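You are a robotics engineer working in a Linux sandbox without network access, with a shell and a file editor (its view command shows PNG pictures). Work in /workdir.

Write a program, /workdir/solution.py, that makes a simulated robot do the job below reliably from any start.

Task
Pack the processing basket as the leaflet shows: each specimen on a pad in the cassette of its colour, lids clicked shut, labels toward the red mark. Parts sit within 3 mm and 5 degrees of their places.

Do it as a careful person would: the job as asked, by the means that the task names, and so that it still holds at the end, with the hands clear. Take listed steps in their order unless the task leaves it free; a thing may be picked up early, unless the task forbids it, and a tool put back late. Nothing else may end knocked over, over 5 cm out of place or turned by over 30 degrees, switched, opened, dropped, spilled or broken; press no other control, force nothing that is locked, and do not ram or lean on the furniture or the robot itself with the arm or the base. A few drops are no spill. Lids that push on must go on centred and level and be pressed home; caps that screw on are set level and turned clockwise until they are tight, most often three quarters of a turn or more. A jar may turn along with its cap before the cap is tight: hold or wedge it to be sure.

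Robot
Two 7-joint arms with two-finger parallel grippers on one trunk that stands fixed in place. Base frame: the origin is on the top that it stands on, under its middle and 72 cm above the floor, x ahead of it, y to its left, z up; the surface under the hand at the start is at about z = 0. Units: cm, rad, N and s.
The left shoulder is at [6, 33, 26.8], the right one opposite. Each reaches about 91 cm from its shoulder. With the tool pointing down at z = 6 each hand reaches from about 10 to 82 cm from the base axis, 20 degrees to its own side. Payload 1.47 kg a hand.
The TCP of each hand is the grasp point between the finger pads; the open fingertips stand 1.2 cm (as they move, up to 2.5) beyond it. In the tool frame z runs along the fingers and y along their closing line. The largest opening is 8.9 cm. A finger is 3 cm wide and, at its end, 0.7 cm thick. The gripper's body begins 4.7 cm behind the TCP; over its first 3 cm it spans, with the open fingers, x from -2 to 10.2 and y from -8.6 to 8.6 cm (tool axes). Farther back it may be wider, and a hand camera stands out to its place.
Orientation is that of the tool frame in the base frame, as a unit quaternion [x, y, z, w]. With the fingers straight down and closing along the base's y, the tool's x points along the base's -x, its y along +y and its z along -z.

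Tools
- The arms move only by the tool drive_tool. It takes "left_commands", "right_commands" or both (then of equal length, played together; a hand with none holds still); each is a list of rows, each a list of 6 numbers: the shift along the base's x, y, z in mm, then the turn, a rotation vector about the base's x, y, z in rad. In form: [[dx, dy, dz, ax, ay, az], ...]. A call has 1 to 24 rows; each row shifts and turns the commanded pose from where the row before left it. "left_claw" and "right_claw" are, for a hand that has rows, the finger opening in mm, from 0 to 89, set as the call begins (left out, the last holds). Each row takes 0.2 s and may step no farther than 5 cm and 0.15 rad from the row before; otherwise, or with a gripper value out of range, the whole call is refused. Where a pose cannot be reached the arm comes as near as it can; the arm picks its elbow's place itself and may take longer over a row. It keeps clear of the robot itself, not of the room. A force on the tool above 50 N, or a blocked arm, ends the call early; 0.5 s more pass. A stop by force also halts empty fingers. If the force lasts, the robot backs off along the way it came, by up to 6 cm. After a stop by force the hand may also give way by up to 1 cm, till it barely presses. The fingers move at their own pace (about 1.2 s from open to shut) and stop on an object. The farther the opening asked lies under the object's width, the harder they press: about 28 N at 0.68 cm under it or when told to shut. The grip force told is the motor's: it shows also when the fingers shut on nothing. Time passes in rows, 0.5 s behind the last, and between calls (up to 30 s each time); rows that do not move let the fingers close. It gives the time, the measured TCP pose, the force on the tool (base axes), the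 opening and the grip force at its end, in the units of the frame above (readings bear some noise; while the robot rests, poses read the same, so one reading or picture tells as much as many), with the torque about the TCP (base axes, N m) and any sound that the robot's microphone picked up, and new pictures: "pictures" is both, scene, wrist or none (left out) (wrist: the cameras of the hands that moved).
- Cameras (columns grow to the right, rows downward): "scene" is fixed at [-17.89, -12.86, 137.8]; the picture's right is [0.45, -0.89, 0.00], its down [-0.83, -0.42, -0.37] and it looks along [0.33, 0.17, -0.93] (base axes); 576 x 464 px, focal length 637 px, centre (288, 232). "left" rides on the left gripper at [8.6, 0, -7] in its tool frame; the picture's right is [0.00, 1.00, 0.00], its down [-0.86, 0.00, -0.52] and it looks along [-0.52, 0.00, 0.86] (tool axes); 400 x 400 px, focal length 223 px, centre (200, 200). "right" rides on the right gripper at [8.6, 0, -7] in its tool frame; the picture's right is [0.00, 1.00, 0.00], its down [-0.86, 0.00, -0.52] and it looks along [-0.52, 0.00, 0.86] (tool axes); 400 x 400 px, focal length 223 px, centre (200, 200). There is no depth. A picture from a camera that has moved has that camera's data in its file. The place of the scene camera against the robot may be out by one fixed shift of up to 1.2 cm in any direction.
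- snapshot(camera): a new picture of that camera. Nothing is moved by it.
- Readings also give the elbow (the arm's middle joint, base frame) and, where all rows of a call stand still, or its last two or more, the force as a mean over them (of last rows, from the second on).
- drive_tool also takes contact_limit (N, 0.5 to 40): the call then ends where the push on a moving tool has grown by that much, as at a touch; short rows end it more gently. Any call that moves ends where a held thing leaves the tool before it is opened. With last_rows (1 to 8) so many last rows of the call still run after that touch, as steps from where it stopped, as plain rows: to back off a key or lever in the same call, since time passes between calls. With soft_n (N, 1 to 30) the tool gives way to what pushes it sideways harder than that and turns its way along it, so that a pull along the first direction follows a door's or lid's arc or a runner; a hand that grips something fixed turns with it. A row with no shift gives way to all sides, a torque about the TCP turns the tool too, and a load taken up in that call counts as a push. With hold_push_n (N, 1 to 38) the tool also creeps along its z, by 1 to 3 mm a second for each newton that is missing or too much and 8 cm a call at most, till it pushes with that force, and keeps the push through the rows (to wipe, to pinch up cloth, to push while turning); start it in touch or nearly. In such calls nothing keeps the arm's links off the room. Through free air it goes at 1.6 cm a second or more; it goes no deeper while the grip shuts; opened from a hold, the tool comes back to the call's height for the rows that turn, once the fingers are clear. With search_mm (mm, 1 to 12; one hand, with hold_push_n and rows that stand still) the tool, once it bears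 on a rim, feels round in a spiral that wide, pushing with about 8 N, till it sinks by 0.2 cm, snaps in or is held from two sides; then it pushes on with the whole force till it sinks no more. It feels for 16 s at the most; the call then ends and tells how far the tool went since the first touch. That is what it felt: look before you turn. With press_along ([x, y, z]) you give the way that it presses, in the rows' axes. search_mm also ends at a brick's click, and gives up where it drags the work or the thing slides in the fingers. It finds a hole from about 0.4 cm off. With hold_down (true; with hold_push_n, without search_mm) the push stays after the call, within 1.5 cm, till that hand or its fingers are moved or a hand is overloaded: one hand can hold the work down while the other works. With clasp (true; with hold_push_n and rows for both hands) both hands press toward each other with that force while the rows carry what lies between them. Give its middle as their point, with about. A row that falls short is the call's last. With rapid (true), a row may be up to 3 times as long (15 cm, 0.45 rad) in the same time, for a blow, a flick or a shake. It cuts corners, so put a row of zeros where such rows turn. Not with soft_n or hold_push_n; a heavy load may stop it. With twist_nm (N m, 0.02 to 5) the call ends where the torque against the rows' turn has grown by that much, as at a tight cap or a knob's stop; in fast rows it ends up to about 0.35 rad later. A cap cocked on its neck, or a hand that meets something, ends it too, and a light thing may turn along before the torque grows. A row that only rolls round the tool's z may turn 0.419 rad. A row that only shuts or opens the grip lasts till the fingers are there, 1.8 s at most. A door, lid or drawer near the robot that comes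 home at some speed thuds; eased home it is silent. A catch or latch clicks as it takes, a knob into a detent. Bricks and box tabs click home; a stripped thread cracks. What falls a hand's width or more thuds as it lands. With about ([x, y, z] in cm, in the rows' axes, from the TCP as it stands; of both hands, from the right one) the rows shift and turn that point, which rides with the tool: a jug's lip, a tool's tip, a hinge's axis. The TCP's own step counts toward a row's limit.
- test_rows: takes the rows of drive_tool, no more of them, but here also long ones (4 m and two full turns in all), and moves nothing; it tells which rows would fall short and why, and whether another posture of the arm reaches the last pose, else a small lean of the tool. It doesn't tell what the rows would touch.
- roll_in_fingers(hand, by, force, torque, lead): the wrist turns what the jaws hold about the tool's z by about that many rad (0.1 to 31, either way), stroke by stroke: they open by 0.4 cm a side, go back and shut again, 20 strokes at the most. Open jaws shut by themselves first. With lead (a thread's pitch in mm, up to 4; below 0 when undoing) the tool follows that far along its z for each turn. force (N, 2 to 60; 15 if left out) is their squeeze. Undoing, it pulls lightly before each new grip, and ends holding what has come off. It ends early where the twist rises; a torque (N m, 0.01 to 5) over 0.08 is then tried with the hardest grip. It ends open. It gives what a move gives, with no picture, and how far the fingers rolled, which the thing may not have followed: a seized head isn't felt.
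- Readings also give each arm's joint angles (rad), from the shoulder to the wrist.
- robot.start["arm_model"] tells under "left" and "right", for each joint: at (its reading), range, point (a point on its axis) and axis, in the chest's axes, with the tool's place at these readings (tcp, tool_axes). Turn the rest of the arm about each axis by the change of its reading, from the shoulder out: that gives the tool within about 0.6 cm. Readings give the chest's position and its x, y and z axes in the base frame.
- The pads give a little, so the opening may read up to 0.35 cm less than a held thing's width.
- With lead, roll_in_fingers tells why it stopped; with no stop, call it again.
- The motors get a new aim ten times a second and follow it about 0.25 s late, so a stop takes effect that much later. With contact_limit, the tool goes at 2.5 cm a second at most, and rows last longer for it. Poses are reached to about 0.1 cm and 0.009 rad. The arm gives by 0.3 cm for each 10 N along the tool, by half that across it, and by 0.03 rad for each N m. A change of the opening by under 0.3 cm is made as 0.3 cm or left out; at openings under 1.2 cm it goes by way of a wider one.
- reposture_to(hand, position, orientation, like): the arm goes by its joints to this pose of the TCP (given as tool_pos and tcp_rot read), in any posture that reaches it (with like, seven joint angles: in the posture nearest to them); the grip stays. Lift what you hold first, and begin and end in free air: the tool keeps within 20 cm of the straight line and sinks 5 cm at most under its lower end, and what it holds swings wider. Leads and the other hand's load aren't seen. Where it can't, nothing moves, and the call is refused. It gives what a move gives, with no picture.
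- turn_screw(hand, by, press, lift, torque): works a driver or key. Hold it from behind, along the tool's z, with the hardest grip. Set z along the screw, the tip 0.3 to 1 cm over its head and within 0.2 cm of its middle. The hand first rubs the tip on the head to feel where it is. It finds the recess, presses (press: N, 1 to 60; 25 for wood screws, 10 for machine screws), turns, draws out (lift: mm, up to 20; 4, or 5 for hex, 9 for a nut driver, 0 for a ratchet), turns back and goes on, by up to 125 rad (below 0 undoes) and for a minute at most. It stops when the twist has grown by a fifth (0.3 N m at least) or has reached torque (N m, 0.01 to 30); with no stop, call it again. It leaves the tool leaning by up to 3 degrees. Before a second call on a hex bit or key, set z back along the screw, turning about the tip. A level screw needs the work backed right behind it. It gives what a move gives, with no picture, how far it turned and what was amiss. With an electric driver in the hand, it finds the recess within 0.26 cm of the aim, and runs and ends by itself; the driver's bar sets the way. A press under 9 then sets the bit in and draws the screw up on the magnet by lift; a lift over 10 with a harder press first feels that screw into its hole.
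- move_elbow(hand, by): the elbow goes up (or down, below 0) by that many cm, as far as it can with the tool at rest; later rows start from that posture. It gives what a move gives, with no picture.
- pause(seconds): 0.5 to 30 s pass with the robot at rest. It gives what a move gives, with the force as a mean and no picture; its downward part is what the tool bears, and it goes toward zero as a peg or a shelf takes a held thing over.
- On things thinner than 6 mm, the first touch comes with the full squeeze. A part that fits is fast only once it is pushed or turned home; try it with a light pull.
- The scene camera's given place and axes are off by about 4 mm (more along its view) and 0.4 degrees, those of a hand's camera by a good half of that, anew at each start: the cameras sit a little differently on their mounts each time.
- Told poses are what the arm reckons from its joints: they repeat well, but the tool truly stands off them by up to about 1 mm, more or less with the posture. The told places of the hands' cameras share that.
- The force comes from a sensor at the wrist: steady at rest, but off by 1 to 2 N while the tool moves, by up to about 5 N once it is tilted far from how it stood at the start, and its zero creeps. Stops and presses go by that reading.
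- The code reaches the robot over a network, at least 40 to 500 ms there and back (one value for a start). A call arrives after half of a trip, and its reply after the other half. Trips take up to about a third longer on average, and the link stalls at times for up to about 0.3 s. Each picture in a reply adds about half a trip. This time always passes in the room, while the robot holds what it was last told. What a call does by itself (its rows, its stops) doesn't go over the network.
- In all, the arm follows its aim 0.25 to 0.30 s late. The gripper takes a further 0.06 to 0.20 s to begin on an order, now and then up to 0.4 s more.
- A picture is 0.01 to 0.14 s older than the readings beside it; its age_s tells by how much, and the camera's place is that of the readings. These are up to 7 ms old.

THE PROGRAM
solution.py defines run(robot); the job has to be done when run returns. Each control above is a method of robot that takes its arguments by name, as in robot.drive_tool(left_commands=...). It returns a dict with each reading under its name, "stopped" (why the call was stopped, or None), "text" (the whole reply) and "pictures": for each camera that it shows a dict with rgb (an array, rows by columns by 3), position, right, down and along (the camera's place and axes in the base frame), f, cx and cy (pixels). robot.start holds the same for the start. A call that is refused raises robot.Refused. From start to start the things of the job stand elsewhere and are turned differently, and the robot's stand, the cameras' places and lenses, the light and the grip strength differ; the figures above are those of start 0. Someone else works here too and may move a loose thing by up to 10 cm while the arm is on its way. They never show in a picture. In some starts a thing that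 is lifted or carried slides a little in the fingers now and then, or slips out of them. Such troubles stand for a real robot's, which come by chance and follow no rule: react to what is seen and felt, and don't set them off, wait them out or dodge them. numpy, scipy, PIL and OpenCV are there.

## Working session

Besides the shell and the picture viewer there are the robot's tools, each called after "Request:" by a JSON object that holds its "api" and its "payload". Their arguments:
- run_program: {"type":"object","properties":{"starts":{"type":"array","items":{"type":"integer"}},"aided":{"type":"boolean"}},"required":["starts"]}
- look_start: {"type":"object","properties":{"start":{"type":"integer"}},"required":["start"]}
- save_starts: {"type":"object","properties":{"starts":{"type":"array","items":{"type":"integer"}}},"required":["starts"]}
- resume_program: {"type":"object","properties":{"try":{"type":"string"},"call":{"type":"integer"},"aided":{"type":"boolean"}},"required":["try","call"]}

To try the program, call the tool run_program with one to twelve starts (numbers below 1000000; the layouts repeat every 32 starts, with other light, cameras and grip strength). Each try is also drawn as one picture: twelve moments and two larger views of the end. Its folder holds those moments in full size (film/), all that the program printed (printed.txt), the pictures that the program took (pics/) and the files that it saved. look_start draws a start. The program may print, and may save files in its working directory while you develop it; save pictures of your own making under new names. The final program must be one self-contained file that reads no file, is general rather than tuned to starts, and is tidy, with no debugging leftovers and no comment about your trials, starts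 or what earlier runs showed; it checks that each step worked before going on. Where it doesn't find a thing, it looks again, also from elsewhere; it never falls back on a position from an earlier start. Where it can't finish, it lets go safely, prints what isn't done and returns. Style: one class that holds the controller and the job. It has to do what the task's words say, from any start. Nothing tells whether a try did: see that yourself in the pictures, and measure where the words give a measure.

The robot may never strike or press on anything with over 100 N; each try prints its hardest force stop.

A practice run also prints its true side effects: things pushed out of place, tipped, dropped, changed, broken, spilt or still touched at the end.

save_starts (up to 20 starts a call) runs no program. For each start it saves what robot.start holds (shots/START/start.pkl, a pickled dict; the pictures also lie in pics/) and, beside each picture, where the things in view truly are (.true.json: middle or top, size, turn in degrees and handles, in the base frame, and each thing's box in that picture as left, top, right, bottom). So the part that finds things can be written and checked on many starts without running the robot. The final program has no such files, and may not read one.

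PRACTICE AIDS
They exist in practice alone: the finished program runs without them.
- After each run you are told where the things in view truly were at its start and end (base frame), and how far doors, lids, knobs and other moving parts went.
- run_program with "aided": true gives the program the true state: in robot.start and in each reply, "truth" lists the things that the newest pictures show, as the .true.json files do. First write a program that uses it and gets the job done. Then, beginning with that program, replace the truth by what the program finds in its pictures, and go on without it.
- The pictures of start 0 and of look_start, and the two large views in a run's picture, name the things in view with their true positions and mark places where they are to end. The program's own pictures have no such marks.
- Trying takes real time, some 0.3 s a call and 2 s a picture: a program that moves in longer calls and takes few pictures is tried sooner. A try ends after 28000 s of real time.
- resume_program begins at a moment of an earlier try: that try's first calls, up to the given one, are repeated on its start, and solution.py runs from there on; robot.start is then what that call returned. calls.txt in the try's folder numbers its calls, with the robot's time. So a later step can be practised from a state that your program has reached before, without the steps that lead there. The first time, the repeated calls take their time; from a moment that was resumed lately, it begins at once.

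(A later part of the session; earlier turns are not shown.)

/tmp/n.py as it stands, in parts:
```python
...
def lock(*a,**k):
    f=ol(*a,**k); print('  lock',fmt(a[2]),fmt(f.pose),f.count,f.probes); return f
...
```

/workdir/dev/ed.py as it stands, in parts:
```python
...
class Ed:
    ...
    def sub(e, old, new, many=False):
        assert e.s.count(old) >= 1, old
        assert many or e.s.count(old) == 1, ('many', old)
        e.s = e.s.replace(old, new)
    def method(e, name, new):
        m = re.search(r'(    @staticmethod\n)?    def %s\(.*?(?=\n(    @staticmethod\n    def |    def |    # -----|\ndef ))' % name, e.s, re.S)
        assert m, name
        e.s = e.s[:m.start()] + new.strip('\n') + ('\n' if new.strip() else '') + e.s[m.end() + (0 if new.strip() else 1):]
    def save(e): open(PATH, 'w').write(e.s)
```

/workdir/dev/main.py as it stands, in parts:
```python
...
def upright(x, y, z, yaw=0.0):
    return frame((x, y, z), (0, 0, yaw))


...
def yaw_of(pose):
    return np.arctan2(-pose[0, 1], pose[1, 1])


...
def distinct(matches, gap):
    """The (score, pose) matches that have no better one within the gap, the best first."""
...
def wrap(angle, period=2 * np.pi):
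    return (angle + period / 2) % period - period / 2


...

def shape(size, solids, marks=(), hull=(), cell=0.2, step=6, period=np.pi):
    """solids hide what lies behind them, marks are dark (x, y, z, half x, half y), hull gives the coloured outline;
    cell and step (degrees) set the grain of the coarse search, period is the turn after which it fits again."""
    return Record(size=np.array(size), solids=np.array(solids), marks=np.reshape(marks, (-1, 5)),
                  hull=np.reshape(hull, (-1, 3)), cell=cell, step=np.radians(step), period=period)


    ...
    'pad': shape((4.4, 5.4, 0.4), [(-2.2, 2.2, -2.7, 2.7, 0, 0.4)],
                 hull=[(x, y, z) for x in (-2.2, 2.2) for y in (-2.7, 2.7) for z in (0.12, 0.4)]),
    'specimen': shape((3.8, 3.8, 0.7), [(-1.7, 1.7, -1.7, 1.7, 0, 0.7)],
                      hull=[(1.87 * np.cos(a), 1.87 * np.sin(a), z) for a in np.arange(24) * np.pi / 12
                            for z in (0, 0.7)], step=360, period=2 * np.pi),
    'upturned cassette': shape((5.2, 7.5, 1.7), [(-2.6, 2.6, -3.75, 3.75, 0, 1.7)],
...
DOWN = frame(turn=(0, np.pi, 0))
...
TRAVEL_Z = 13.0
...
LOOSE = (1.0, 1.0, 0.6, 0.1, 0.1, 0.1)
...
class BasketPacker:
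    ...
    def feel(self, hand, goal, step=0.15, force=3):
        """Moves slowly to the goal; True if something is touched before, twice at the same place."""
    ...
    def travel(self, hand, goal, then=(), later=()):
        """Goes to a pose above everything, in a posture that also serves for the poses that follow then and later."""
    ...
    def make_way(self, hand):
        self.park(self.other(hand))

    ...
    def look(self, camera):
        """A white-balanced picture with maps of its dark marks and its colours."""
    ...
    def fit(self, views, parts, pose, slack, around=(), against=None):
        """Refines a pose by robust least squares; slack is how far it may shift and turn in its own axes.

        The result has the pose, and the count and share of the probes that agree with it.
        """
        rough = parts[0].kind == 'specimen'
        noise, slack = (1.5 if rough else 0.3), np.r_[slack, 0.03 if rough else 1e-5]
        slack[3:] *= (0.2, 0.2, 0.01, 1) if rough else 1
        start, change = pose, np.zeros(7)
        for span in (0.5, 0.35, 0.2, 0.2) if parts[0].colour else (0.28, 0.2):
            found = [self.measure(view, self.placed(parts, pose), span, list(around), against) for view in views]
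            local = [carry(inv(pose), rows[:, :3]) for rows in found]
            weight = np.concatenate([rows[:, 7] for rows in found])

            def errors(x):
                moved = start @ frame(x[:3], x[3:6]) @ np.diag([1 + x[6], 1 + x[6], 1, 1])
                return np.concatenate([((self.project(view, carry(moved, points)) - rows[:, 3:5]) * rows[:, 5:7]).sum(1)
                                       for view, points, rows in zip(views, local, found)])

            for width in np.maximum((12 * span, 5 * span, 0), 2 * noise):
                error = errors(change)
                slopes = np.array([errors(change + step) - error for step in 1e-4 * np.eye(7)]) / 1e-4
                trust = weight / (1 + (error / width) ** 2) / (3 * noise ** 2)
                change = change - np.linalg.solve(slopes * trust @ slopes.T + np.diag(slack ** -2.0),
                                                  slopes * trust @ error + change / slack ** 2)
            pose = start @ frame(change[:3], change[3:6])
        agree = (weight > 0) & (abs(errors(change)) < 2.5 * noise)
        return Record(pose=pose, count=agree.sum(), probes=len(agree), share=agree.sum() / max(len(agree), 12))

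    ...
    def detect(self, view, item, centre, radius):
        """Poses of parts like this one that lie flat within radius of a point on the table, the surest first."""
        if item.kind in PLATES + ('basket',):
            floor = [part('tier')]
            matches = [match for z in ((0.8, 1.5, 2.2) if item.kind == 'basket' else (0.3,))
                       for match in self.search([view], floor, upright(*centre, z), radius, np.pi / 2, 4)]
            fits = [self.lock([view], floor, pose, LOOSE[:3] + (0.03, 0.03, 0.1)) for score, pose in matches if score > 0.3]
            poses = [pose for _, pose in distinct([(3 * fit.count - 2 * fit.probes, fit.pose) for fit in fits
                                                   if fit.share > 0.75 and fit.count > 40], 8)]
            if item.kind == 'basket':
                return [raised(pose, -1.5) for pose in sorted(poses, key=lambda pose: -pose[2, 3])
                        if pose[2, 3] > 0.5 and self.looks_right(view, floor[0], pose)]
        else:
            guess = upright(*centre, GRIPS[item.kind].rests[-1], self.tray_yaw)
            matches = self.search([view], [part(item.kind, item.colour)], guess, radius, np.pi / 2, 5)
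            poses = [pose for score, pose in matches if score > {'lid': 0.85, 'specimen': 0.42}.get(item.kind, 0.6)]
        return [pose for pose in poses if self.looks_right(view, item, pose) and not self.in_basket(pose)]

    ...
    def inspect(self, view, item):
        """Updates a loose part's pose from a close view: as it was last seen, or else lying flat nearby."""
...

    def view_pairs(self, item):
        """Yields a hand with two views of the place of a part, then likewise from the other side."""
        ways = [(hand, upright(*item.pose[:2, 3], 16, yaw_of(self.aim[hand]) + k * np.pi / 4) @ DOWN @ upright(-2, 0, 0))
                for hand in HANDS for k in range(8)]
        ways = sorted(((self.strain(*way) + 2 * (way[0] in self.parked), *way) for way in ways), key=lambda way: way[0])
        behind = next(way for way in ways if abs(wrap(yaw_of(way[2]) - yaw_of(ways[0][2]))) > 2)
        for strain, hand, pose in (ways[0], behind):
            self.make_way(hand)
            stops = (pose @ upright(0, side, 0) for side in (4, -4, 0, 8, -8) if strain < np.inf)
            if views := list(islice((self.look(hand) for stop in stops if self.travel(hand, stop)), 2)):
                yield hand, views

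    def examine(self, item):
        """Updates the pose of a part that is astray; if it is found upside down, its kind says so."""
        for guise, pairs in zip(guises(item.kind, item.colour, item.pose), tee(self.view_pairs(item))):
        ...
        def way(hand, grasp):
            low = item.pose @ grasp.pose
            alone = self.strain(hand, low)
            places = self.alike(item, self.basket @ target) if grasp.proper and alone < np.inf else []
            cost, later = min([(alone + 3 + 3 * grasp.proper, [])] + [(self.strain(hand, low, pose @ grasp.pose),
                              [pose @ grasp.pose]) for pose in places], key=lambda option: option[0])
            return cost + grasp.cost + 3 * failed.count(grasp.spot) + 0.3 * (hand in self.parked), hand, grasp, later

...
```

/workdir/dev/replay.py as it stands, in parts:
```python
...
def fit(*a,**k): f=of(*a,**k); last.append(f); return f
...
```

```bash
cd /workdir && cat dev/debug.py dev/replay.py dev/off.py dev/ed.py dev/lg.sh; ls; ls runs 2>/dev/null | tail -30
```

```text
# ======== development harness ========
import pickle, time, traceback
np.set_printoptions(precision=2, suppress=True, linewidth=200)
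LOG = open('log.txt', 'w')
def log(*a): print(*a, file=LOG, flush=True)
def loud(*a): log('*', *a)
def shout(*a): log('*', *a); print(*a)
def fmt(T): return '[%.2f %.2f %.2f y%.1f t%.1f]' % (*T[:3, 3], np.degrees(yaw_of(T)), np.degrees(tilt_of(T)))
NAMES = {'basket': 'processing', 'tier': 'upper tier', 'cover': 'basket cover', 'cassette': 'large cassette', 'lid': 'cassette lid', 'pad': 'biopsy', 'specimen': 'inked', 'upturned lid': 'cassette lid', 'upturned cassette': 'large cassette'}
class Spy:
    def __init__(s, robot): s.r = robot; s.Refused = robot.Refused; s.start = robot.start; s.n = 0; s.truth = None; s.pic = None; s.refused = 0
    def __getattr__(s, name):
        f = getattr(s.r, name)
        def call(**kw):
            try: r = f(**kw)
            except s.Refused as e:
                s.refused += 1; log('  #%d REFUSED' % s.n, name, str(e)[:60], kw.get('hand'), np.round(kw.get('position', 0), 1), np.round(kw.get('like', 0), 1), 'from', np.round(s.owner.joints(kw['hand']), 1) if 'hand' in kw else ''); raise
            s.n += 1
            if name == 'snapshot': s.truth = r.get('truth'); s.pic = r['pictures'][kw['camera']]
            elif name == 'test_rows':
                if 'every row' not in r['text']: log('  #%d test' % s.n, r['text'][:150].replace('\n', ' '))
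            else:
                h = kw.get('hand') or ('left' if 'left_commands' in kw else 'right')
                if name == 'move_elbow': log('  #%d elbow' % s.n, h, s.owner.state[h + '_elbow'], '->', r[h + '_elbow'], np.round(r[h + '_joint angles'], 1), 't', r['t'], r['text'][:70].replace('\n', ' '))
                if r['stopped'] or r.get('heard') or 'short' in r['text'] or h + '_claw' in kw or 'hold_push_n' in kw:
                    log('  #%d' % s.n, name[:5], h, 't', r['t'], r[h + '_tool_pos'], 'F', r[h + '_force'], 'w', r[h + '_width'], r[h + '_finger_force'], 'q', np.round(r[h + '_joint angles'], 1), r.get('heard') or '', (r['stopped'] or '').replace('the force on the tool changed by as much as was asked', 'TOUCH').split('; the commanded')[0][:140], r['text'][:200] if 'short' in r['text'] else '')
            return r
        return call
class Debug(BasketPacker):
    def __init__(s, robot):
        super().__init__(Spy(robot)); s.robot.owner = s; s.views = []; s.nv = 0; s.t0 = time.time(); s.lastfit = ''; s.seats = []; s.step = ''; s.events = []
    def flush(s):
        if s.views: pickle.dump(s.views, open('views%03d.pkl' % (s.nv - len(s.views)), 'wb')); s.views = []
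    def true(s, kind, pose):
        c = [t for t in s.robot.truth or [] if NAMES[kind] in t['name']]
        if not c: return ''
        t = min(c, key=lambda t: norm(np.array(t['centre']) - carry(pose, (0, 0, SHAPES[kind].size[2] / 2))))
        d = carry(pose, (0, 0, SHAPES[kind].size[2] / 2 if kind != 'basket' else 3.85)) - t['centre']
        return 'err %s yaw %.1f tilt %s' % (d, np.degrees(wrap(yaw_of(pose) - np.radians(t['yaw']), SHAPES[kind].period)), t['tilt'])
    def true_seat(s, kind, target):
        T = s.robot.truth or []
        c = [t for t in T if NAMES[kind] in t['name']]; b = [t for t in T if NAMES['basket'] in t['name']]
        if not c or not b: return None
        B = upright(*b[0]['centre'][:2], 0, np.radians(b[0]['yaw']))
        if abs(wrap(yaw_of(B) - yaw_of(s.basket))) > 1: return 'BASKET FLIPPED'
        G = B @ upright(np.sign(target[0, 3]) * 4.1 * (kind not in PLATES), CAVITY_Y * (kind in ('pad', 'specimen', 'lid')), target[2, 3] + SHAPES[kind].size[2] / 2)
        t = min(c, key=lambda t: norm(t['centre'] - G[:3, 3]))
        if norm(t['centre'] - G[:3, 3]) > 2.2: return None
        return np.r_[carry(inv(G), t['centre']), np.degrees(wrap(np.radians(t['yaw']) - yaw_of(G), SHAPES[kind].period)) * (kind != 'specimen'), t['tilt']]
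    def look(s, hand):
        v = super().look(hand); v.n = s.nv; s.nv += 1
        pic = dict(s.robot.pic); pic['rgb'] = cv2.imencode('.png', pic['rgb'])[1]
        s.views.append(dict(hand=hand, pic=pic, truth=s.robot.truth, state={k: x for k, x in s.state.items() if k.startswith(hand)}, mount=s.mount.get(hand), call=s.robot.n, basket=s.basket, tray_yaw=s.tray_yaw, bench=s.bench,
                            packed=[(p.kind, p.colour, p.pose) for p in s.packed], sightings=[(p.kind, p.colour, p.pose) for p in s.sightings],
                            held=s.held and (s.held.kind, s.held.colour, s.held.pose), grasp=s.held and vars(s.held.grasp)))
        if len(s.views) >= 60: s.flush()
        return v
    def detect(s, view, item, centre, radius):
        r = super().detect(view, item, centre, radius); log('  v%d detect' % view.n, item.kind, item.colour, radius, [fmt(p) for p in r]); return r
    def inspect(s, view, item):
        r = super().inspect(view, item); (log if r else loud)('  v%d inspect' % view.n, s.step, r, fmt(item.pose), s.true(item.kind, item.pose), s.lastfit); return r
    def examine(s, item):
        t = time.time(); p = item.pose; r = super().examine(item); loud('  v%d examine' % (s.nv - 1), s.step, fmt(p), '->', r and fmt(item.pose), 'UPTURNED' * (' ' in item.kind), s.true(item.kind, item.pose), '%ds' % (time.time() - t)); return r
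    def hover(s, item, *a):
        t = time.time(); r = super().hover(item, *a)
        if r: h, g = item.hand, item.grasp; (log if g.proper else loud)('  hover #%d' % s.robot.n, s.step, h, g.spot, 'cost %.1f' % g.cost, fmt(s.aim[h]), np.round(s.joints(h), 1), '%ds' % (time.time() - t))
        else: loud('  hover FAILED #%d' % s.robot.n, s.step, fmt(item.pose), '%ds' % (time.time() - t))
        return r
    def close_on(s, *a):
        r = super().close_on(*a)
        if not r: loud('  close_on failed #%d' % s.robot.n, s.step, s.lastfit)
        return r
    def set_aside(s):
        item = s.held; super().set_aside(); loud('  set aside #%d' % s.robot.n, s.step, fmt(item.pose), item.astray and 'ASTRAY' or '')
    def find_spots(s, hand, item):
        if hand in item.spots: return
        t = time.time(); super().find_spots(hand, item); r = item.spots[hand]; loud('  v%d spots' % (s.nv - 1), s.step, hand, len(r), [fmt(p) for p in r[:1]], '%ds' % (time.time() - t))
    def neighbours(s, *a):
        t = time.time(); r = super().neighbours(*a); (loud if r else log)('  around', [(p.kind, fmt(p.pose)) for p in r], '%ds' % (time.time() - t)); return r
    def make_room(s, *a):
        r = super().make_room(*a); loud('  make_room #%d' % s.robot.n, s.step, r); return r
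    def glide(s, hand, *a):
        n = s.robot.refused; r = super().glide(hand, *a)
        if s.robot.refused > n and s.step: loud('  refused #%d' % s.robot.n, s.step, bool(s.held))
        return r
    def fit(s, views, *a, **k):
        r = super().fit(views, *a, **k); s.lastfit = '(%d/%d)' % (r.count, r.probes)
        if len(views) > 1 and a[2] is LOOSE: log('  v%d both' % views[1].n, fmt(r.pose), s.true(a[0][0].kind, r.pose), s.lastfit)
        return r
    def lock(s, *a, **k):
        r = super().lock(*a, **k); s.lastfit = '(%d/%d)' % (r.count, r.probes); return r
    def track_basket(s, view, *a, **k):
        before = s.basket; r = super().track_basket(view, *a, **k); (loud if apart(before, s.basket) > 1.5 and s.step else log)('  v%d basket' % view.n, r, fmt(s.basket), s.true('basket', s.basket), s.lastfit); return r
    def solve_mount(s, hand, *a):
        r = super().solve_mount(hand, *a); log('  mount', hand, r, s.mount[hand][:3, 3], turn_of(s.mount[hand]) * 1000, fmt(s.basket), s.true('basket', s.basket)); return r
    def measure_hold(s, view, *a):
        r = super().measure_hold(view, *a); slip = s.held.pose @ s.held.grasp.pose
        (loud if tilt_of(slip) > 0.06 or norm(slip[:3, 3]) > 0.45 else log)('  v%d hold' % view.n, s.step, fmt(slip), s.true(r.kind, r.pose), s.lastfit); return r
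    def lower(s, item, goal):
        n = s.robot.n; r = super().lower(item, goal); (log if r and s.robot.n - n < 9 else loud)('  lower', s.step, r, s.robot.n - n, (s.tool(item.hand) - s.release_pose(item, s.basket @ goal))[:3, 3]); return r
    def press(s, item, *a):
        r = super().press(item, *a); (log if r and item.kind == 'lid' else loud)('  press #%d' % s.robot.n, s.step, r); return r
    def slide(s, item, target):
        loud('  slide #%d' % s.robot.n, s.step, fmt(s.offset(item, target)), s.true_seat(item.kind, target)); super().slide(item, target)
    def view_seat(s, item):
        r = super().view_seat(item); (log if r else loud)('  v%d seat' % (s.nv - 1), s.step, r, fmt(s.offset(item, s.target)), s.true(item.kind, item.pose), s.lastfit); return r
    def note(s, e):
        loud('SETBACK #%d v%d' % (s.robot.n, s.nv), s.step, e); s.events.append('%s %s' % (s.step, ' '.join(str(e).split()[2:5])))
    def install(s, kind, colour, target):
        s.target = target; s.step = '%d:%s' % (len(s.packed), kind); log('== %s %s #%d t=%s real=%d' % (s.step, colour, s.robot.n, s.state['t'], time.time() - s.t0))
        super().install(kind, colour, target)
        e = s.true_seat(kind, target); log('  TRUE', s.step, e); s.seats.append((s.step, e))
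def run(robot):
    d = Debug(robot)
    try: d.run()
    except Exception: shout(traceback.format_exc()[-700:])
    E = [(k, e) for k, e in d.seats if e is not None]
    if d.events: print(d.events)
    if E and not any(isinstance(e, str) for _, e in E):
        print('worst true:', [(k, e.round(2).tolist()) for k, e in sorted(E, key=lambda x: -max(norm(x[1][:3]) / 0.3, abs(x[1][3]) / 5, x[1][4] / 5))[:2]])
    elif E: print(E[0])
    shout('calls', d.robot.n, 'refused', d.robot.refused, 'views', d.nv, 'real', int(time.time() - d.t0))
    d.flush()
# replay.py RUN sigma noise gain : the vision steps on degraded pictures
import sys; sys.path.insert(0,'/workdir/dev')
from off import *
from blur import sigma
import re, collections, warnings
warnings.simplefilter('ignore')
run=sys.argv[1]; S,N,G=map(float,sys.argv[2:5]); V=views(run); b=packer(int(run.split('start')[1])); rng=np.random.default_rng(0)
s0={h:np.median([sigma(rgb(d)) for d in [d for d in V if d['hand']==h][:6]]) for h in HANDS}
def view(i):
    d=V[i]; im=rgb(d).astype('f4'); add=S*S-s0[d['hand']]**2
    if add>0.05: im=cv2.GaussianBlur(im,(0,0),np.sqrt(add))
    im=np.clip(im*G+rng.normal(0,N,im.shape[:2]+(1,))+rng.normal(0,N/2,im.shape),0,255).astype('u1')
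    return load(b,dict(d,pic=dict(d['pic'],rgb=im)))
R=collections.defaultdict(list); last=[]
of=b.fit
def fit(*a,**k): f=of(*a,**k); last.append(f); return f
b.fit=fit
def best(): return round(float(max(f.share for f in last)),2) if last else 0
kind='start'; nh=0
for l in open('/workdir/runs/%s/log.txt'%run):
    if l.startswith('=='): n=int(l.split()[1].split(':')[0]); kind,colour,x,z=LEAFLET[n-1]; nh=0
    m=re.search(r'v(\d+) (inspect|hold|seat|detect|basket) (.*)',l)
    if not m: continue
    i=int(m[1]); last.clear(); P=[upright(*map(float,p[:3]),np.radians(float(p[3]))) for p in re.findall(r'\[([-0-9.]+) (\S+) (\S+) y(\S+) t',l)]
    if m[2]=='detect':
        k,c,rad=m[3].split()[:3]
        if rad=='30' and P:
            v=view(i); Q=b.detect(v,part(k,None if c=='None' else c),carry(v.tool,(-4,0,0))[:2],30)
            R['detect',k].append((round(float(np.mean([any(apart(p,q)<2 for q in Q) for p in P[:1 if k=='basket' else 9]])),2),i))
    elif m[2]=='basket' and kind=='start':
        v=view(i); b.basket=P[0]; ok=b.track_basket(v); R['basket',kind].append((best() if ok else -best(),i))
    elif m[2]=='inspect' and 'True' in l:
        v=view(i); it=part(kind,colour,P[0]@upright(.3,-.3,0,.04)); ok=b.inspect(v,it) and apart(it.pose,P[0])<.3 and (kind!='cassette' or abs(wrap(yaw_of(it.pose)-yaw_of(P[0])))<.1)
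        R['inspect',kind].append((best() if ok else -best(),i))
    elif m[2]=='hold':
        v=view(i); nh+=1; low=v.tool[2,3]<12.5 and kind in INLAYS
        try: h=b.measure_hold(v, b.backdrop(b.held,upright(x,0,0)) if low else None); R['hold',kind].append((best(),i))
        except Setback: R['hold',kind].append((-best(),i)); continue
        if nh==1: last.clear(); ok=b.track_basket(v,[h]); R['basket',kind].append((best() if ok else -best(),i))
    elif m[2]=='seat' and len(V[-1]['packed'])>n:
        v=view(i); goal=V[-1]['packed'][n][2]; it=part(kind,colour,b.basket@goal); it.hand=V[i]['hand']
        b.aim[it.hand]=v.tool; b.rise=b.move=lambda *a: None; b.reachable=lambda *a: False; b.look=lambda h: v
        ok=b.view_seat(it); del b.look
        f=[f for f in last if apart(f.pose,it.pose)<1]; sh=round(float(max(x.share for x in f)),2); R['seat',kind].append((sh if ok else -sh,i))
        o=inv(b.basket@goal)@it.pose; R['seaterr',kind].append((-round(float(max(norm(o[:2,3])/.2,(abs(o[2,3])/.35+tilt_of(o)/.09)/1.3)),2),i))
print(run,s0)
print('; '.join('%s %s %s'%(*k,sorted(r)[:3]) for k,r in sorted(R.items()) if (min(r)[0]<(-0.6 if k[0]=='seaterr' else 0.9))))
# offline replay of recorded views
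import sys, pickle, time, glob
sys.path.insert(0, '/workdir/dev')
from main import *
import main
np.set_printoptions(precision=2, suppress=True, linewidth=200)
def fmt(T): return '[%.2f %.2f %.2f y%.1f t%.1f]' % (*T[:3, 3], np.degrees(yaw_of(T)), np.degrees(tilt_of(T)))
class Fake:
    Refused = Exception
    def __init__(s, start): s.start = start
    def snapshot(s, camera): return {'pictures': {camera: s.pic}}
def packer(start=7):
    b = BasketPacker(Fake(pickle.load(open('/workdir/shots/%d/start.pkl' % (start % 32), 'rb'))))
    return b
def bench(b):
    b.robot.pic = b.robot.start['pictures']['scene']; b.find_bench()
def views(run):
    return [d for f in sorted(glob.glob('/workdir/runs/%s/views*.pkl' % run)) for d in pickle.load(open(f, 'rb'))]
def rgb(d):
    im = d['pic']['rgb']
    return im if im.ndim == 3 else cv2.imdecode(im, 1)
def load(b, d):
    b.robot.pic = dict(d['pic'], rgb=rgb(d)); b.state.update(d['state']); b.mount[d['hand']] = d['mount']; b.basket = d['basket']
    b.packed = [part(*p) for p in d['packed']]; b.sightings = [part(*p) for p in d.get('sightings', [])]
    b.held = part(*d['held']) if d['held'] else None
    b.tray_yaw = d.get('tray_yaw', -np.pi / 2)
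    if d.get('bench') is not None: b.bench = d['bench']
    if b.held: b.held.hand = d['hand']; b.held.grasp = Record(**d['grasp']) if d.get('grasp') else None
    return b.look(d['hand'])
def draw(b, view, parts, scale=2.5):
    im = cv2.resize(np.clip(view.rgb[..., ::-1] * 1.2, 0, 255).astype('u1'), None, fx=scale, fy=scale, interpolation=cv2.INTER_CUBIC)
    for p in parts:
        for pts, col in ((p.shape.marks[:, :3], (0, 0, 255)), (p.shape.hull, (255, 0, 255))):
            if len(pts):
                w = carry(p.pose, pts)
                for q, ok in zip(b.project(view, w), b.visible(view, w, parts)):
                    cv2.circle(im, tuple(np.round((q + 0.5) * scale - 0.5).astype(int).tolist()), 2, col if ok else (255, 128, 0), -1)
    return im
import re
PATH = '/workdir/dev/main.py'
class Ed:
    def __init__(e): e.s = open(PATH).read()
    def sub(e, old, new, many=False):
        assert e.s.count(old) >= 1, old
        assert many or e.s.count(old) == 1, ('many', old)
        e.s = e.s.replace(old, new)
    def method(e, name, new):
        m = re.search(r'(    @staticmethod\n)?    def %s\(.*?(?=\n(    @staticmethod\n    def |    def |    # -----|\ndef ))' % name, e.s, re.S)
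        assert m, name
        e.s = e.s[:m.start()] + new.strip('\n') + ('\n' if new.strip() else '') + e.s[m.end() + (0 if new.strip() else 1):]
    def save(e): open(PATH, 'w').write(e.s)
#!/bin/bash
# lg.sh RUN FROMSTEP TOSTEP
sed -n "/^== $2/,/^== $3/p" /workdir/runs/$1/log.txt | grep -v REFUSED | sed 's/ q \[[^]]*\]//; s/stopped in row//; s/ ([a-z]* hand)//; s/ drive//' | cut -c1-150
dev
log.txt
pics
runs
shots
solution.py
start0
019_start4
019_start7
019_start9
020_start12
020_start17
020_start2
020_start4
021_start0
022_start39
022_start44
022_start57
023_start44
023_start57
024_start39
025_start44
025_start57
026_start44
026_start57
027_start65
027_start69
027_start70
027_start72
027_start73
027_start74
027_start75
027_start76
027_start78
027_start83
027_start89
027_start90
```

```bash
cd /workdir && cp dev/main.py dev/main_v8.py && grep -n "^\*\|^==" runs/027_start89/log.txt | tail -30 | cut -c1-200; dev/lg.sh 027_start89 10:cassette 11:cassette | head -40
```

```text
205:*   hover #378 10:cassette left (1, 1) cost 6.5 [80.41 25.73 14.75 y10.8 t20.1] [ 0.1  0.8  0.   1.2 -0.2  0.8 -2.7] 38s
207:*   v70 inspect 10:cassette False [85.50 26.70 0.40 y-169.2 t0.0] err [-0.8  -0.3  -0.05] yaw -2.2 tilt 0 (3/45)
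208:*   v70 examine 10:cassette [85.50 26.70 0.40 y-169.2 t0.0] -> False  err [-0.8  -0.3  -0.05] yaw -2.2 tilt 0 0s
209:*   make_room #379 10:cassette False
211:*   v72 spots 10:cassette left 8 ['[50.72 42.19 0.00 y-124.2 t0.0]'] 15s
212:*   hover #386 10:cassette left (1, 1) cost 6.5 [80.93 25.50 14.75 y16.8 t20.1] [ 0.1  0.9  0.   1.1 -0.2  0.9 -2.6] 31s
214:*   v73 inspect 10:cassette False [85.89 26.99 0.40 y-163.2 t0.0] err [-0.41 -0.01 -0.05] yaw 3.8 tilt 0 (9/45)
215:*   v73 examine 10:cassette [85.89 26.99 0.40 y-163.2 t0.0] -> False  err [-0.41 -0.01 -0.05] yaw 3.8 tilt 0 0s
216:*   make_room #387 10:cassette False
219:*   v76 spots 10:cassette left 8 ['[50.71 42.24 0.00 y-124.2 t0.0]'] 18s
220:*   hover #396 10:cassette left (1, 1) cost 6.5 [80.00 24.04 14.75 y28.8 t20.1] [ 0.2  0.9 -0.   1.1 -0.2  0.9 -2.3] 37s
222:*   v77 inspect 10:cassette False [84.54 26.53 0.40 y-151.2 t0.0] err [-1.76 -0.47 -0.05] yaw 15.8 tilt 0 (8/45)
223:*   v77 examine 10:cassette [84.54 26.53 0.40 y-151.2 t0.0] -> False  err [-1.76 -0.47 -0.05] yaw 15.8 tilt 0 0s
224:*   make_room #397 10:cassette False
230:*   v83 spots 10:cassette left 8 ['[50.68 42.21 0.00 y-124.2 t0.0]'] 15s
231:*   hover #415 10:cassette left (1, 1) cost 6.5 [80.42 25.79 14.75 y10.8 t20.1] [ 0.1  0.8  0.   1.2 -0.2  0.8 -2.7] 31s
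233:*   v84 inspect 10:cassette False [85.51 26.76 0.40 y-169.2 t0.0] err [-0.79 -0.24 -0.05] yaw -2.2 tilt 0 (3/45)
234:*   v84 examine 10:cassette [85.51 26.76 0.40 y-169.2 t0.0] -> False  err [-0.79 -0.24 -0.05] yaw -2.2 tilt 0 0s
235:*   make_room #416 10:cassette False
237:*   v86 spots 10:cassette left 8 ['[50.79 42.17 0.00 y-124.2 t0.0]'] 16s
238:*   hover #423 10:cassette left (1, 1) cost 6.5 [80.95 25.42 14.75 y16.8 t20.1] [ 0.1  0.9 -0.   1.1 -0.2  0.9 -2.6] 34s
240:*   v87 inspect 10:cassette False [85.92 26.91 0.40 y-163.2 t0.0] err [-0.38 -0.09 -0.05] yaw 3.8 tilt 0 (9/45)
241:*   v87 examine 10:cassette [85.92 26.91 0.40 y-163.2 t0.0] -> False  err [-0.38 -0.09 -0.05] yaw 3.8 tilt 0 0s
242:*   make_room #424 10:cassette False
245:*   v90 spots 10:cassette left 8 ['[50.87 42.19 0.00 y-124.2 t0.0]'] 17s
246:*   hover #433 10:cassette left (1, 1) cost 6.5 [80.05 24.14 14.75 y28.8 t20.1] [ 0.2  0.9 -0.   1.1 -0.2  0.9 -2.3] 36s
248:*   v91 inspect 10:cassette False [84.59 26.64 0.40 y-151.2 t0.0] err [-1.71 -0.36 -0.05] yaw 15.8 tilt 0 (7/42)
249:*   v91 examine 10:cassette [84.59 26.64 0.40 y-151.2 t0.0] -> False  err [-1.71 -0.36 -0.05] yaw 15.8 tilt 0 0s
250:*   make_room #434 10:cassette False
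263:* calls 464 refused 3 views 104 real 1614
== 10:cassette blue #370 t=604.9 real=1232
  v68 detect cassette blue 30 ['[85.50 26.70 0.40 y-169.2 t0.0]']
*   v69 spots 10:cassette left 8 ['[50.73 42.19 0.00 y-124.2 t0.0]'] 18s
  #375 left t 624.1 [46.15, 20.59, 23.97] F [0.1, 0.2, 0.3] w 8.21 0.0   
*   hover #378 10:cassette left (1, 1) cost 6.5 [80.41 25.73 14.75 y10.8 t20.1] [ 0.1  0.8  0.   1.2 -0.2  0.8 -2.7] 38s
  v70 detect cassette blue 13 ['[85.50 26.70 0.40 y-169.2 t0.0]']
*   v70 inspect 10:cassette False [85.50 26.70 0.40 y-169.2 t0.0] err [-0.8  -0.3  -0.05] yaw -2.2 tilt 0 (3/45)
*   v70 examine 10:cassette [85.50 26.70 0.40 y-169.2 t0.0] -> False  err [-0.8  -0.3  -0.05] yaw -2.2 tilt 0 0s
*   make_room #379 10:cassette False
  v71 detect cassette blue 30 ['[85.89 26.99 0.40 y-163.2 t0.0]']
*   v72 spots 10:cassette left 8 ['[50.72 42.19 0.00 y-124.2 t0.0]'] 15s
*   hover #386 10:cassette left (1, 1) cost 6.5 [80.93 25.50 14.75 y16.8 t20.1] [ 0.1  0.9  0.   1.1 -0.2  0.9 -2.6] 31s
  v73 detect cassette blue 13 ['[85.54 26.72 0.40 y-169.2 t0.0]']
*   v73 inspect 10:cassette False [85.89 26.99 0.40 y-163.2 t0.0] err [-0.41 -0.01 -0.05] yaw 3.8 tilt 0 (9/45)
*   v73 examine 10:cassette [85.89 26.99 0.40 y-163.2 t0.0] -> False  err [-0.41 -0.01 -0.05] yaw 3.8 tilt 0 0s
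*   make_room #387 10:cassette False
  v74 detect cassette blue 30 []
  v75 detect cassette blue 30 ['[84.54 26.53 0.40 y-151.2 t0.0]']
*   v76 spots 10:cassette left 8 ['[50.71 42.24 0.00 y-124.2 t0.0]'] 18s
*   hover #396 10:cassette left (1, 1) cost 6.5 [80.00 24.04 14.75 y28.8 t20.1] [ 0.2  0.9 -0.   1.1 -0.2  0.9 -2.3] 37s
  v77 detect cassette blue 13 ['[85.53 26.72 0.40 y-169.2 t0.0]']
*   v77 inspect 10:cassette False [84.54 26.53 0.40 y-151.2 t0.0] err [-1.76 -0.47 -0.05] yaw 15.8 tilt 0 (8/45)
*   v77 examine 10:cassette [84.54 26.53 0.40 y-151.2 t0.0] -> False  err [-1.76 -0.47 -0.05] yaw 15.8 tilt 0 0s
*   make_room #397 10:cassette False
  v78 detect cassette blue 30 []
  v79 detect cassette blue 30 []
  v80 detect cassette blue 30 []
  v81 detect cassette blue 30 []
  v82 detect cassette blue 30 ['[85.51 26.76 0.40 y-169.2 t0.0]']
*   v83 spots 10:cassette left 8 ['[50.68 42.21 0.00 y-124.2 t0.0]'] 15s
*   hover #415 10:cassette left (1, 1) cost 6.5 [80.42 25.79 14.75 y10.8 t20.1] [ 0.1  0.8  0.   1.2 -0.2  0.8 -2.7] 31s
  v84 detect cassette blue 13 ['[85.51 26.76 0.40 y-169.2 t0.0]']
*   v84 inspect 10:cassette False [85.51 26.76 0.40 y-169.2 t0.0] err [-0.79 -0.24 -0.05] yaw -2.2 tilt 0 (3/45)
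*   v84 examine 10:cassette [85.51 26.76 0.40 y-169.2 t0.0] -> False  err [-0.79 -0.24 -0.05] yaw -2.2 tilt 0 0s
*   make_room #416 10:cassette False
  v85 detect cassette blue 30 ['[85.92 26.91 0.40 y-163.2 t0.0]']
*   v86 spots 10:cassette left 8 ['[50.79 42.17 0.00 y-124.2 t0.0]'] 16s
*   hover #423 10:cassette left (1, 1) cost 6.5 [80.95 25.42 14.75 y16.8 t20.1] [ 0.1  0.9 -0.   1.1 -0.2  0.9 -2.6] 34s
  v87 detect cassette blue 13 ['[85.56 26.64 0.40 y-169.2 t0.0]']
*   v87 inspect 10:cassette False [85.92 26.91 0.40 y-163.2 t0.0] err [-0.38 -0.09 -0.05] yaw 3.8 tilt 0 (9/45)
```

```bash
cd /workdir && cat dev/blur.py dev/show.py dev/mkresume.py; ls dev
```

```text
import sys; sys.path.insert(0,'/workdir/dev')
from off import *
import os
def sigma(im):
    g=im.astype('f4').mean(2)[215:370]
    def grad(s):
        x=cv2.GaussianBlur(g,(0,0),s); return np.hypot(cv2.Sobel(x,-1,1,0),cv2.Sobel(x,-1,0,1))
    a,b=grad(0.7),grad(2.0)
    e=(cv2.Canny(cv2.GaussianBlur(g,(0,0),1).astype('u1'),40,80)>0)&(cv2.erode(g,np.ones((7,7)))<45)
    r=np.percentile(a[e]/b[e],40)
    return np.sqrt(max(0,(4.33-r*r*0.82)/(r*r-1)))
def noise(im):
    g=im.astype('f4').mean(2); return 1.48*np.median(abs(g-cv2.GaussianBlur(g,(0,0),2)))
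if __name__=='__main__':
    R=[]
    for s in range(32):
        st=pickle.load(open('/workdir/shots/%d/start.pkl'%s,'rb'))
        for h in HANDS: im=st['pictures'][h]['rgb']; R.append((round(float(sigma(im)),2),round(float(noise(im)),1),int(np.median(im)),s,h[0]))
    for run in sorted(os.listdir('/workdir/runs')):
        if run[:3] in sys.argv[1:]:
            V=views(run)
            for h in HANDS:
                ims=[rgb(d) for d in V if d['hand']==h][:6]; R.append((round(float(np.median([sigma(i) for i in ims])),2),round(float(noise(ims[0])),1),int(np.median(ims[0])),run[4:],h[0]))
    R.sort(key=lambda r:r[0]); print(np.percentile([r[0] for r in R],(0,10,25,50,75,90,100))); print(R[-14:]); print(sorted(R,key=lambda r:r[1])[-5:]); print(sorted(R,key=lambda r:r[2])[:5])
import sys
sys.path.insert(0, '/workdir/dev')
from off import *
run, out, cols, sc = sys.argv[1], sys.argv[2], int(sys.argv[3]), float(sys.argv[4])
V = views(run)
ims = []
for i in sys.argv[5:]:
    im = cv2.resize(rgb(V[int(i)])[..., ::-1], (int(400 * sc),) * 2, interpolation=cv2.INTER_CUBIC)
    cv2.putText(im, 'v' + i, (5, im.shape[0] - 8), 0, 0.7, (0, 255, 255), 2); ims.append(im)
H, W = ims[0].shape[:2]
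o = np.zeros((H * ((len(ims) + cols - 1) // cols), W * cols, 3), np.uint8)
for k, i in enumerate(ims): o[H * (k // cols):H * (k // cols) + H, W * (k % cols):W * (k % cols) + W] = i
cv2.imwrite(out, o)
# mkresume.py RUN VIEW NSTEPS [x y z]  -> writes solution.py that goes on from the state of that view; xyz: astray part
import sys, pickle, base64
sys.path.insert(0, '/workdir/dev')
from off import *
run, i, n = sys.argv[1], int(sys.argv[2]), int(sys.argv[3])
V = views(run); d = V[i]
L = lambda ps: [(k, c, p.tolist()) for k, c, p in ps]
st = dict(mount={h: [v for v in V if v['hand'] == h][-1]['mount'].tolist() for h in HANDS}, basket=d['basket'].tolist(), bench=d['bench'].tolist(),
          tray_yaw=float(d['tray_yaw']), packed=L(d['packed']), sightings=L(d['sightings']), astray=[float(x) for x in sys.argv[4:7]], n=n)
open('/workdir/solution.py', 'w').write(open('/workdir/dev/main.py').read() + open('/workdir/dev/debug.py').read() + '''
ST = %r
class Resumed(Debug):
    def find_bench(s):
        s.mount = {h: np.array(m) for h, m in ST['mount'].items()}; s.basket = np.array(ST['basket']); s.bench = np.array(ST['bench']); s.tray_yaw = ST['tray_yaw']
        s.packed, s.sightings = ([part(k, c, np.array(p)) for k, c, p in ST[key]] for key in ('packed', 'sightings'))
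        s.first = len(s.packed); s.k = 0
        if ST['astray']: s.sightings.insert(0, part(*LEAFLET[s.first - 1][:2], upright(*ST['astray']), True))
    def find_basket(s): pass
    def install(s, *a):
        s.k += 1
        if s.k >= s.first + ST['n']: raise Setback('enough')
        if s.k >= s.first: super().install(*a)
Debug = Resumed
''' % st)
print('call', d['call'])
blur.py
debug.py
e1.py
e10.py
e11.py
e12.py
e13.py
e2.py
e3.py
e4.py
e5.py
e6.py
e7.py
e8.py
e9.py
ed.py
elb.py
exp.py
exp1.py
exp2.py
geo.py
kin.py
leaf.py
lg.sh
lint.py
main.py
main_v1.py
main_v2.py
main_v3.py
main_v4.py
main_v5.py
main_v6.py
main_v7.py
main_v8.py
mkresume.py
mont.py
motion.py
near.py
off.py
replay.py
shares.py
show.py
t2.py
t3.py
t4.py
t5.py
t6.py
t_spec.py
top.py
tv1.py
tv2.py
tv3.py
vision.py
xlib.py
```

```bash
cd /workdir/dev && cat > e14.py <<'EOF'
from ed import Ed
e = Ed()
e.sub('''            fits = [self.lock([view], floor, pose, LOOSE[:3] + (0.03, 0.03, 0.1)) for score, pose in matches if score > 0.3]
            poses = [pose for _, pose in distinct([(3 * fit.count - 2 * fit.probes, fit.pose) for fit in fits
                                                   if fit.share > 0.75 and fit.count > 40], 8)]
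''', '''            fits = [(score, self.lock([view], floor, pose, LOOSE[:3] + (0.03, 0.03, 0.1)))
                    for score, pose in matches if score > 0.3]
            poses = [pose for _, pose in distinct([(3 * fit.count - 2 * fit.probes, fit.pose) for score, fit in fits
                                                   if max(score, fit.share) > 0.75 and fit.count > 40], 8)]
''')
e.sub('''        noise, slack = (1.5 if rough else 0.3), np.r_[slack, 0.03 if rough else 1e-5]
''', '''        noise, slack = parts[0].shape.noise, np.r_[slack, 0.03 if rough else 1e-5]
''')
e.sub('''def shape(size, solids, marks=(), hull=(), cell=0.2, step=6, period=np.pi):''', '''def shape(size, solids, marks=(), hull=(), cell=0.2, step=6, period=np.pi, noise=0.3):''')
e.sub('''period is the turn after which it fits again."""''', '''period is the turn after which it fits again,
    noise is the scatter of its marks or outline in pixels."""''')
e.sub('''step=np.radians(step), period=period)''', '''step=np.radians(step), period=period, noise=noise)''')
e.sub('''for z in (0.12, 0.4)]),''', '''for z in (0.12, 0.4)], noise=0.5),''')
e.sub('''step=360, period=2 * np.pi),''', '''step=360, period=2 * np.pi, noise=1.5),''')
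e.method('view_pairs', '''
    def view_pairs(self, item):
        """Yields a hand with two views of the place of a part, then likewise from the other side and from closer by."""
        for z, back in ((16, 2), (TRAVEL_Z, 6)):
            ways = [(hand, upright(*item.pose[:2, 3], z, yaw_of(self.aim[hand]) + turn) @ DOWN @ upright(-back, 0, 0))
                    for hand in HANDS for turn in np.arange(8) * np.pi / 4]
            ways = sorted(((self.strain(*way) + 2 * (way[0] in self.parked), *way) for way in ways), key=lambda way: way[0])
            behind = next(way for way in ways if abs(wrap(yaw_of(way[2]) - yaw_of(ways[0][2]))) > 2)
            for strain, hand, pose in (ways[0], behind):
                self.make_way(hand)
                stops = (pose @ upright(0, side, 0) for side in (4, -4, 0, 8, -8) if strain < np.inf)
                if views := list(islice((self.look(hand) for stop in stops if self.travel(hand, stop)), 2)):
                    yield hand, views
''')
e.save()
EOF
python3 e14.py && cd .. && (time python3 dev/replay.py 027_start78 1.1 3.5 0.8) 2>&1 | tail -5 & cd /workdir; sleep 2; python3 dev/replay.py 027_start90 1.1 3.5 0.8; wait
```

```text
hold cassette [(0.84, 20), (0.88, 19), (0.88, 67)]; hold specimen [(0.75, 89), (0.9, 37), (0.9, 44)]; inspect cassette [(0.86, 64), (0.9, 70), (0.94, 17)]; seat cassette [(0.87, 21), (0.93, 15), (0.95, 68)]; seat pad [(0.76, 84), (0.79, 27), (0.79, 32)]

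real	0m22.010s
user	0m22.288s
sys	0m0.165s
027_start90 {'left': np.float32(0.6416012), 'right': np.float64(0.3492301255464554)}
hold pad [(0.79, 32), (0.89, 79), (0.96, 28)]; hold specimen [(0.73, 44), (0.85, 38), (0.85, 39)]; inspect cassette [(0.82, 65), (0.88, 19), (0.9, 13)]; seat pad [(0.79, 80), (0.88, 29), (0.88, 85)]
```

```bash
cd /workdir/dev && cat > e15.py <<'EOF'
from ed import Ed
e = Ed()
e.sub('''            before, high = item.pose, self.look(item.hand)
            if not item.astray and not self.inspect(high, item):
''', '''            before, high = item.pose, self.sight(item)
            if not high:
''')
e.sub('''    def pick(self, item, target):''', '''    def sight(self, item):
        """A view from above that bears out the part, or None; for a mere likeness the hand goes closer."""
        for step in (6, 0):
            view = self.look(item.hand)
            if item.astray or self.inspect(view, item):
                return view
            if not (step and self.detect(view, item, item.pose[:2, 3], 3)):
                break
            self.feel(item.hand, self.aim[item.hand] @ upright(0, 0, step), 0.5, 8)
        return None

    def pick(self, item, target):''')
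e.save()
EOF
python3 e15.py && cd .. && python3 dev/lint.py | head -20; cat dev/main.py dev/debug.py > solution.py && python3 -c "import solution"
```

```text
never called __init__
unknown attrs set()
unused top []
long lines [815, 1228, 1324] lines 1440
```

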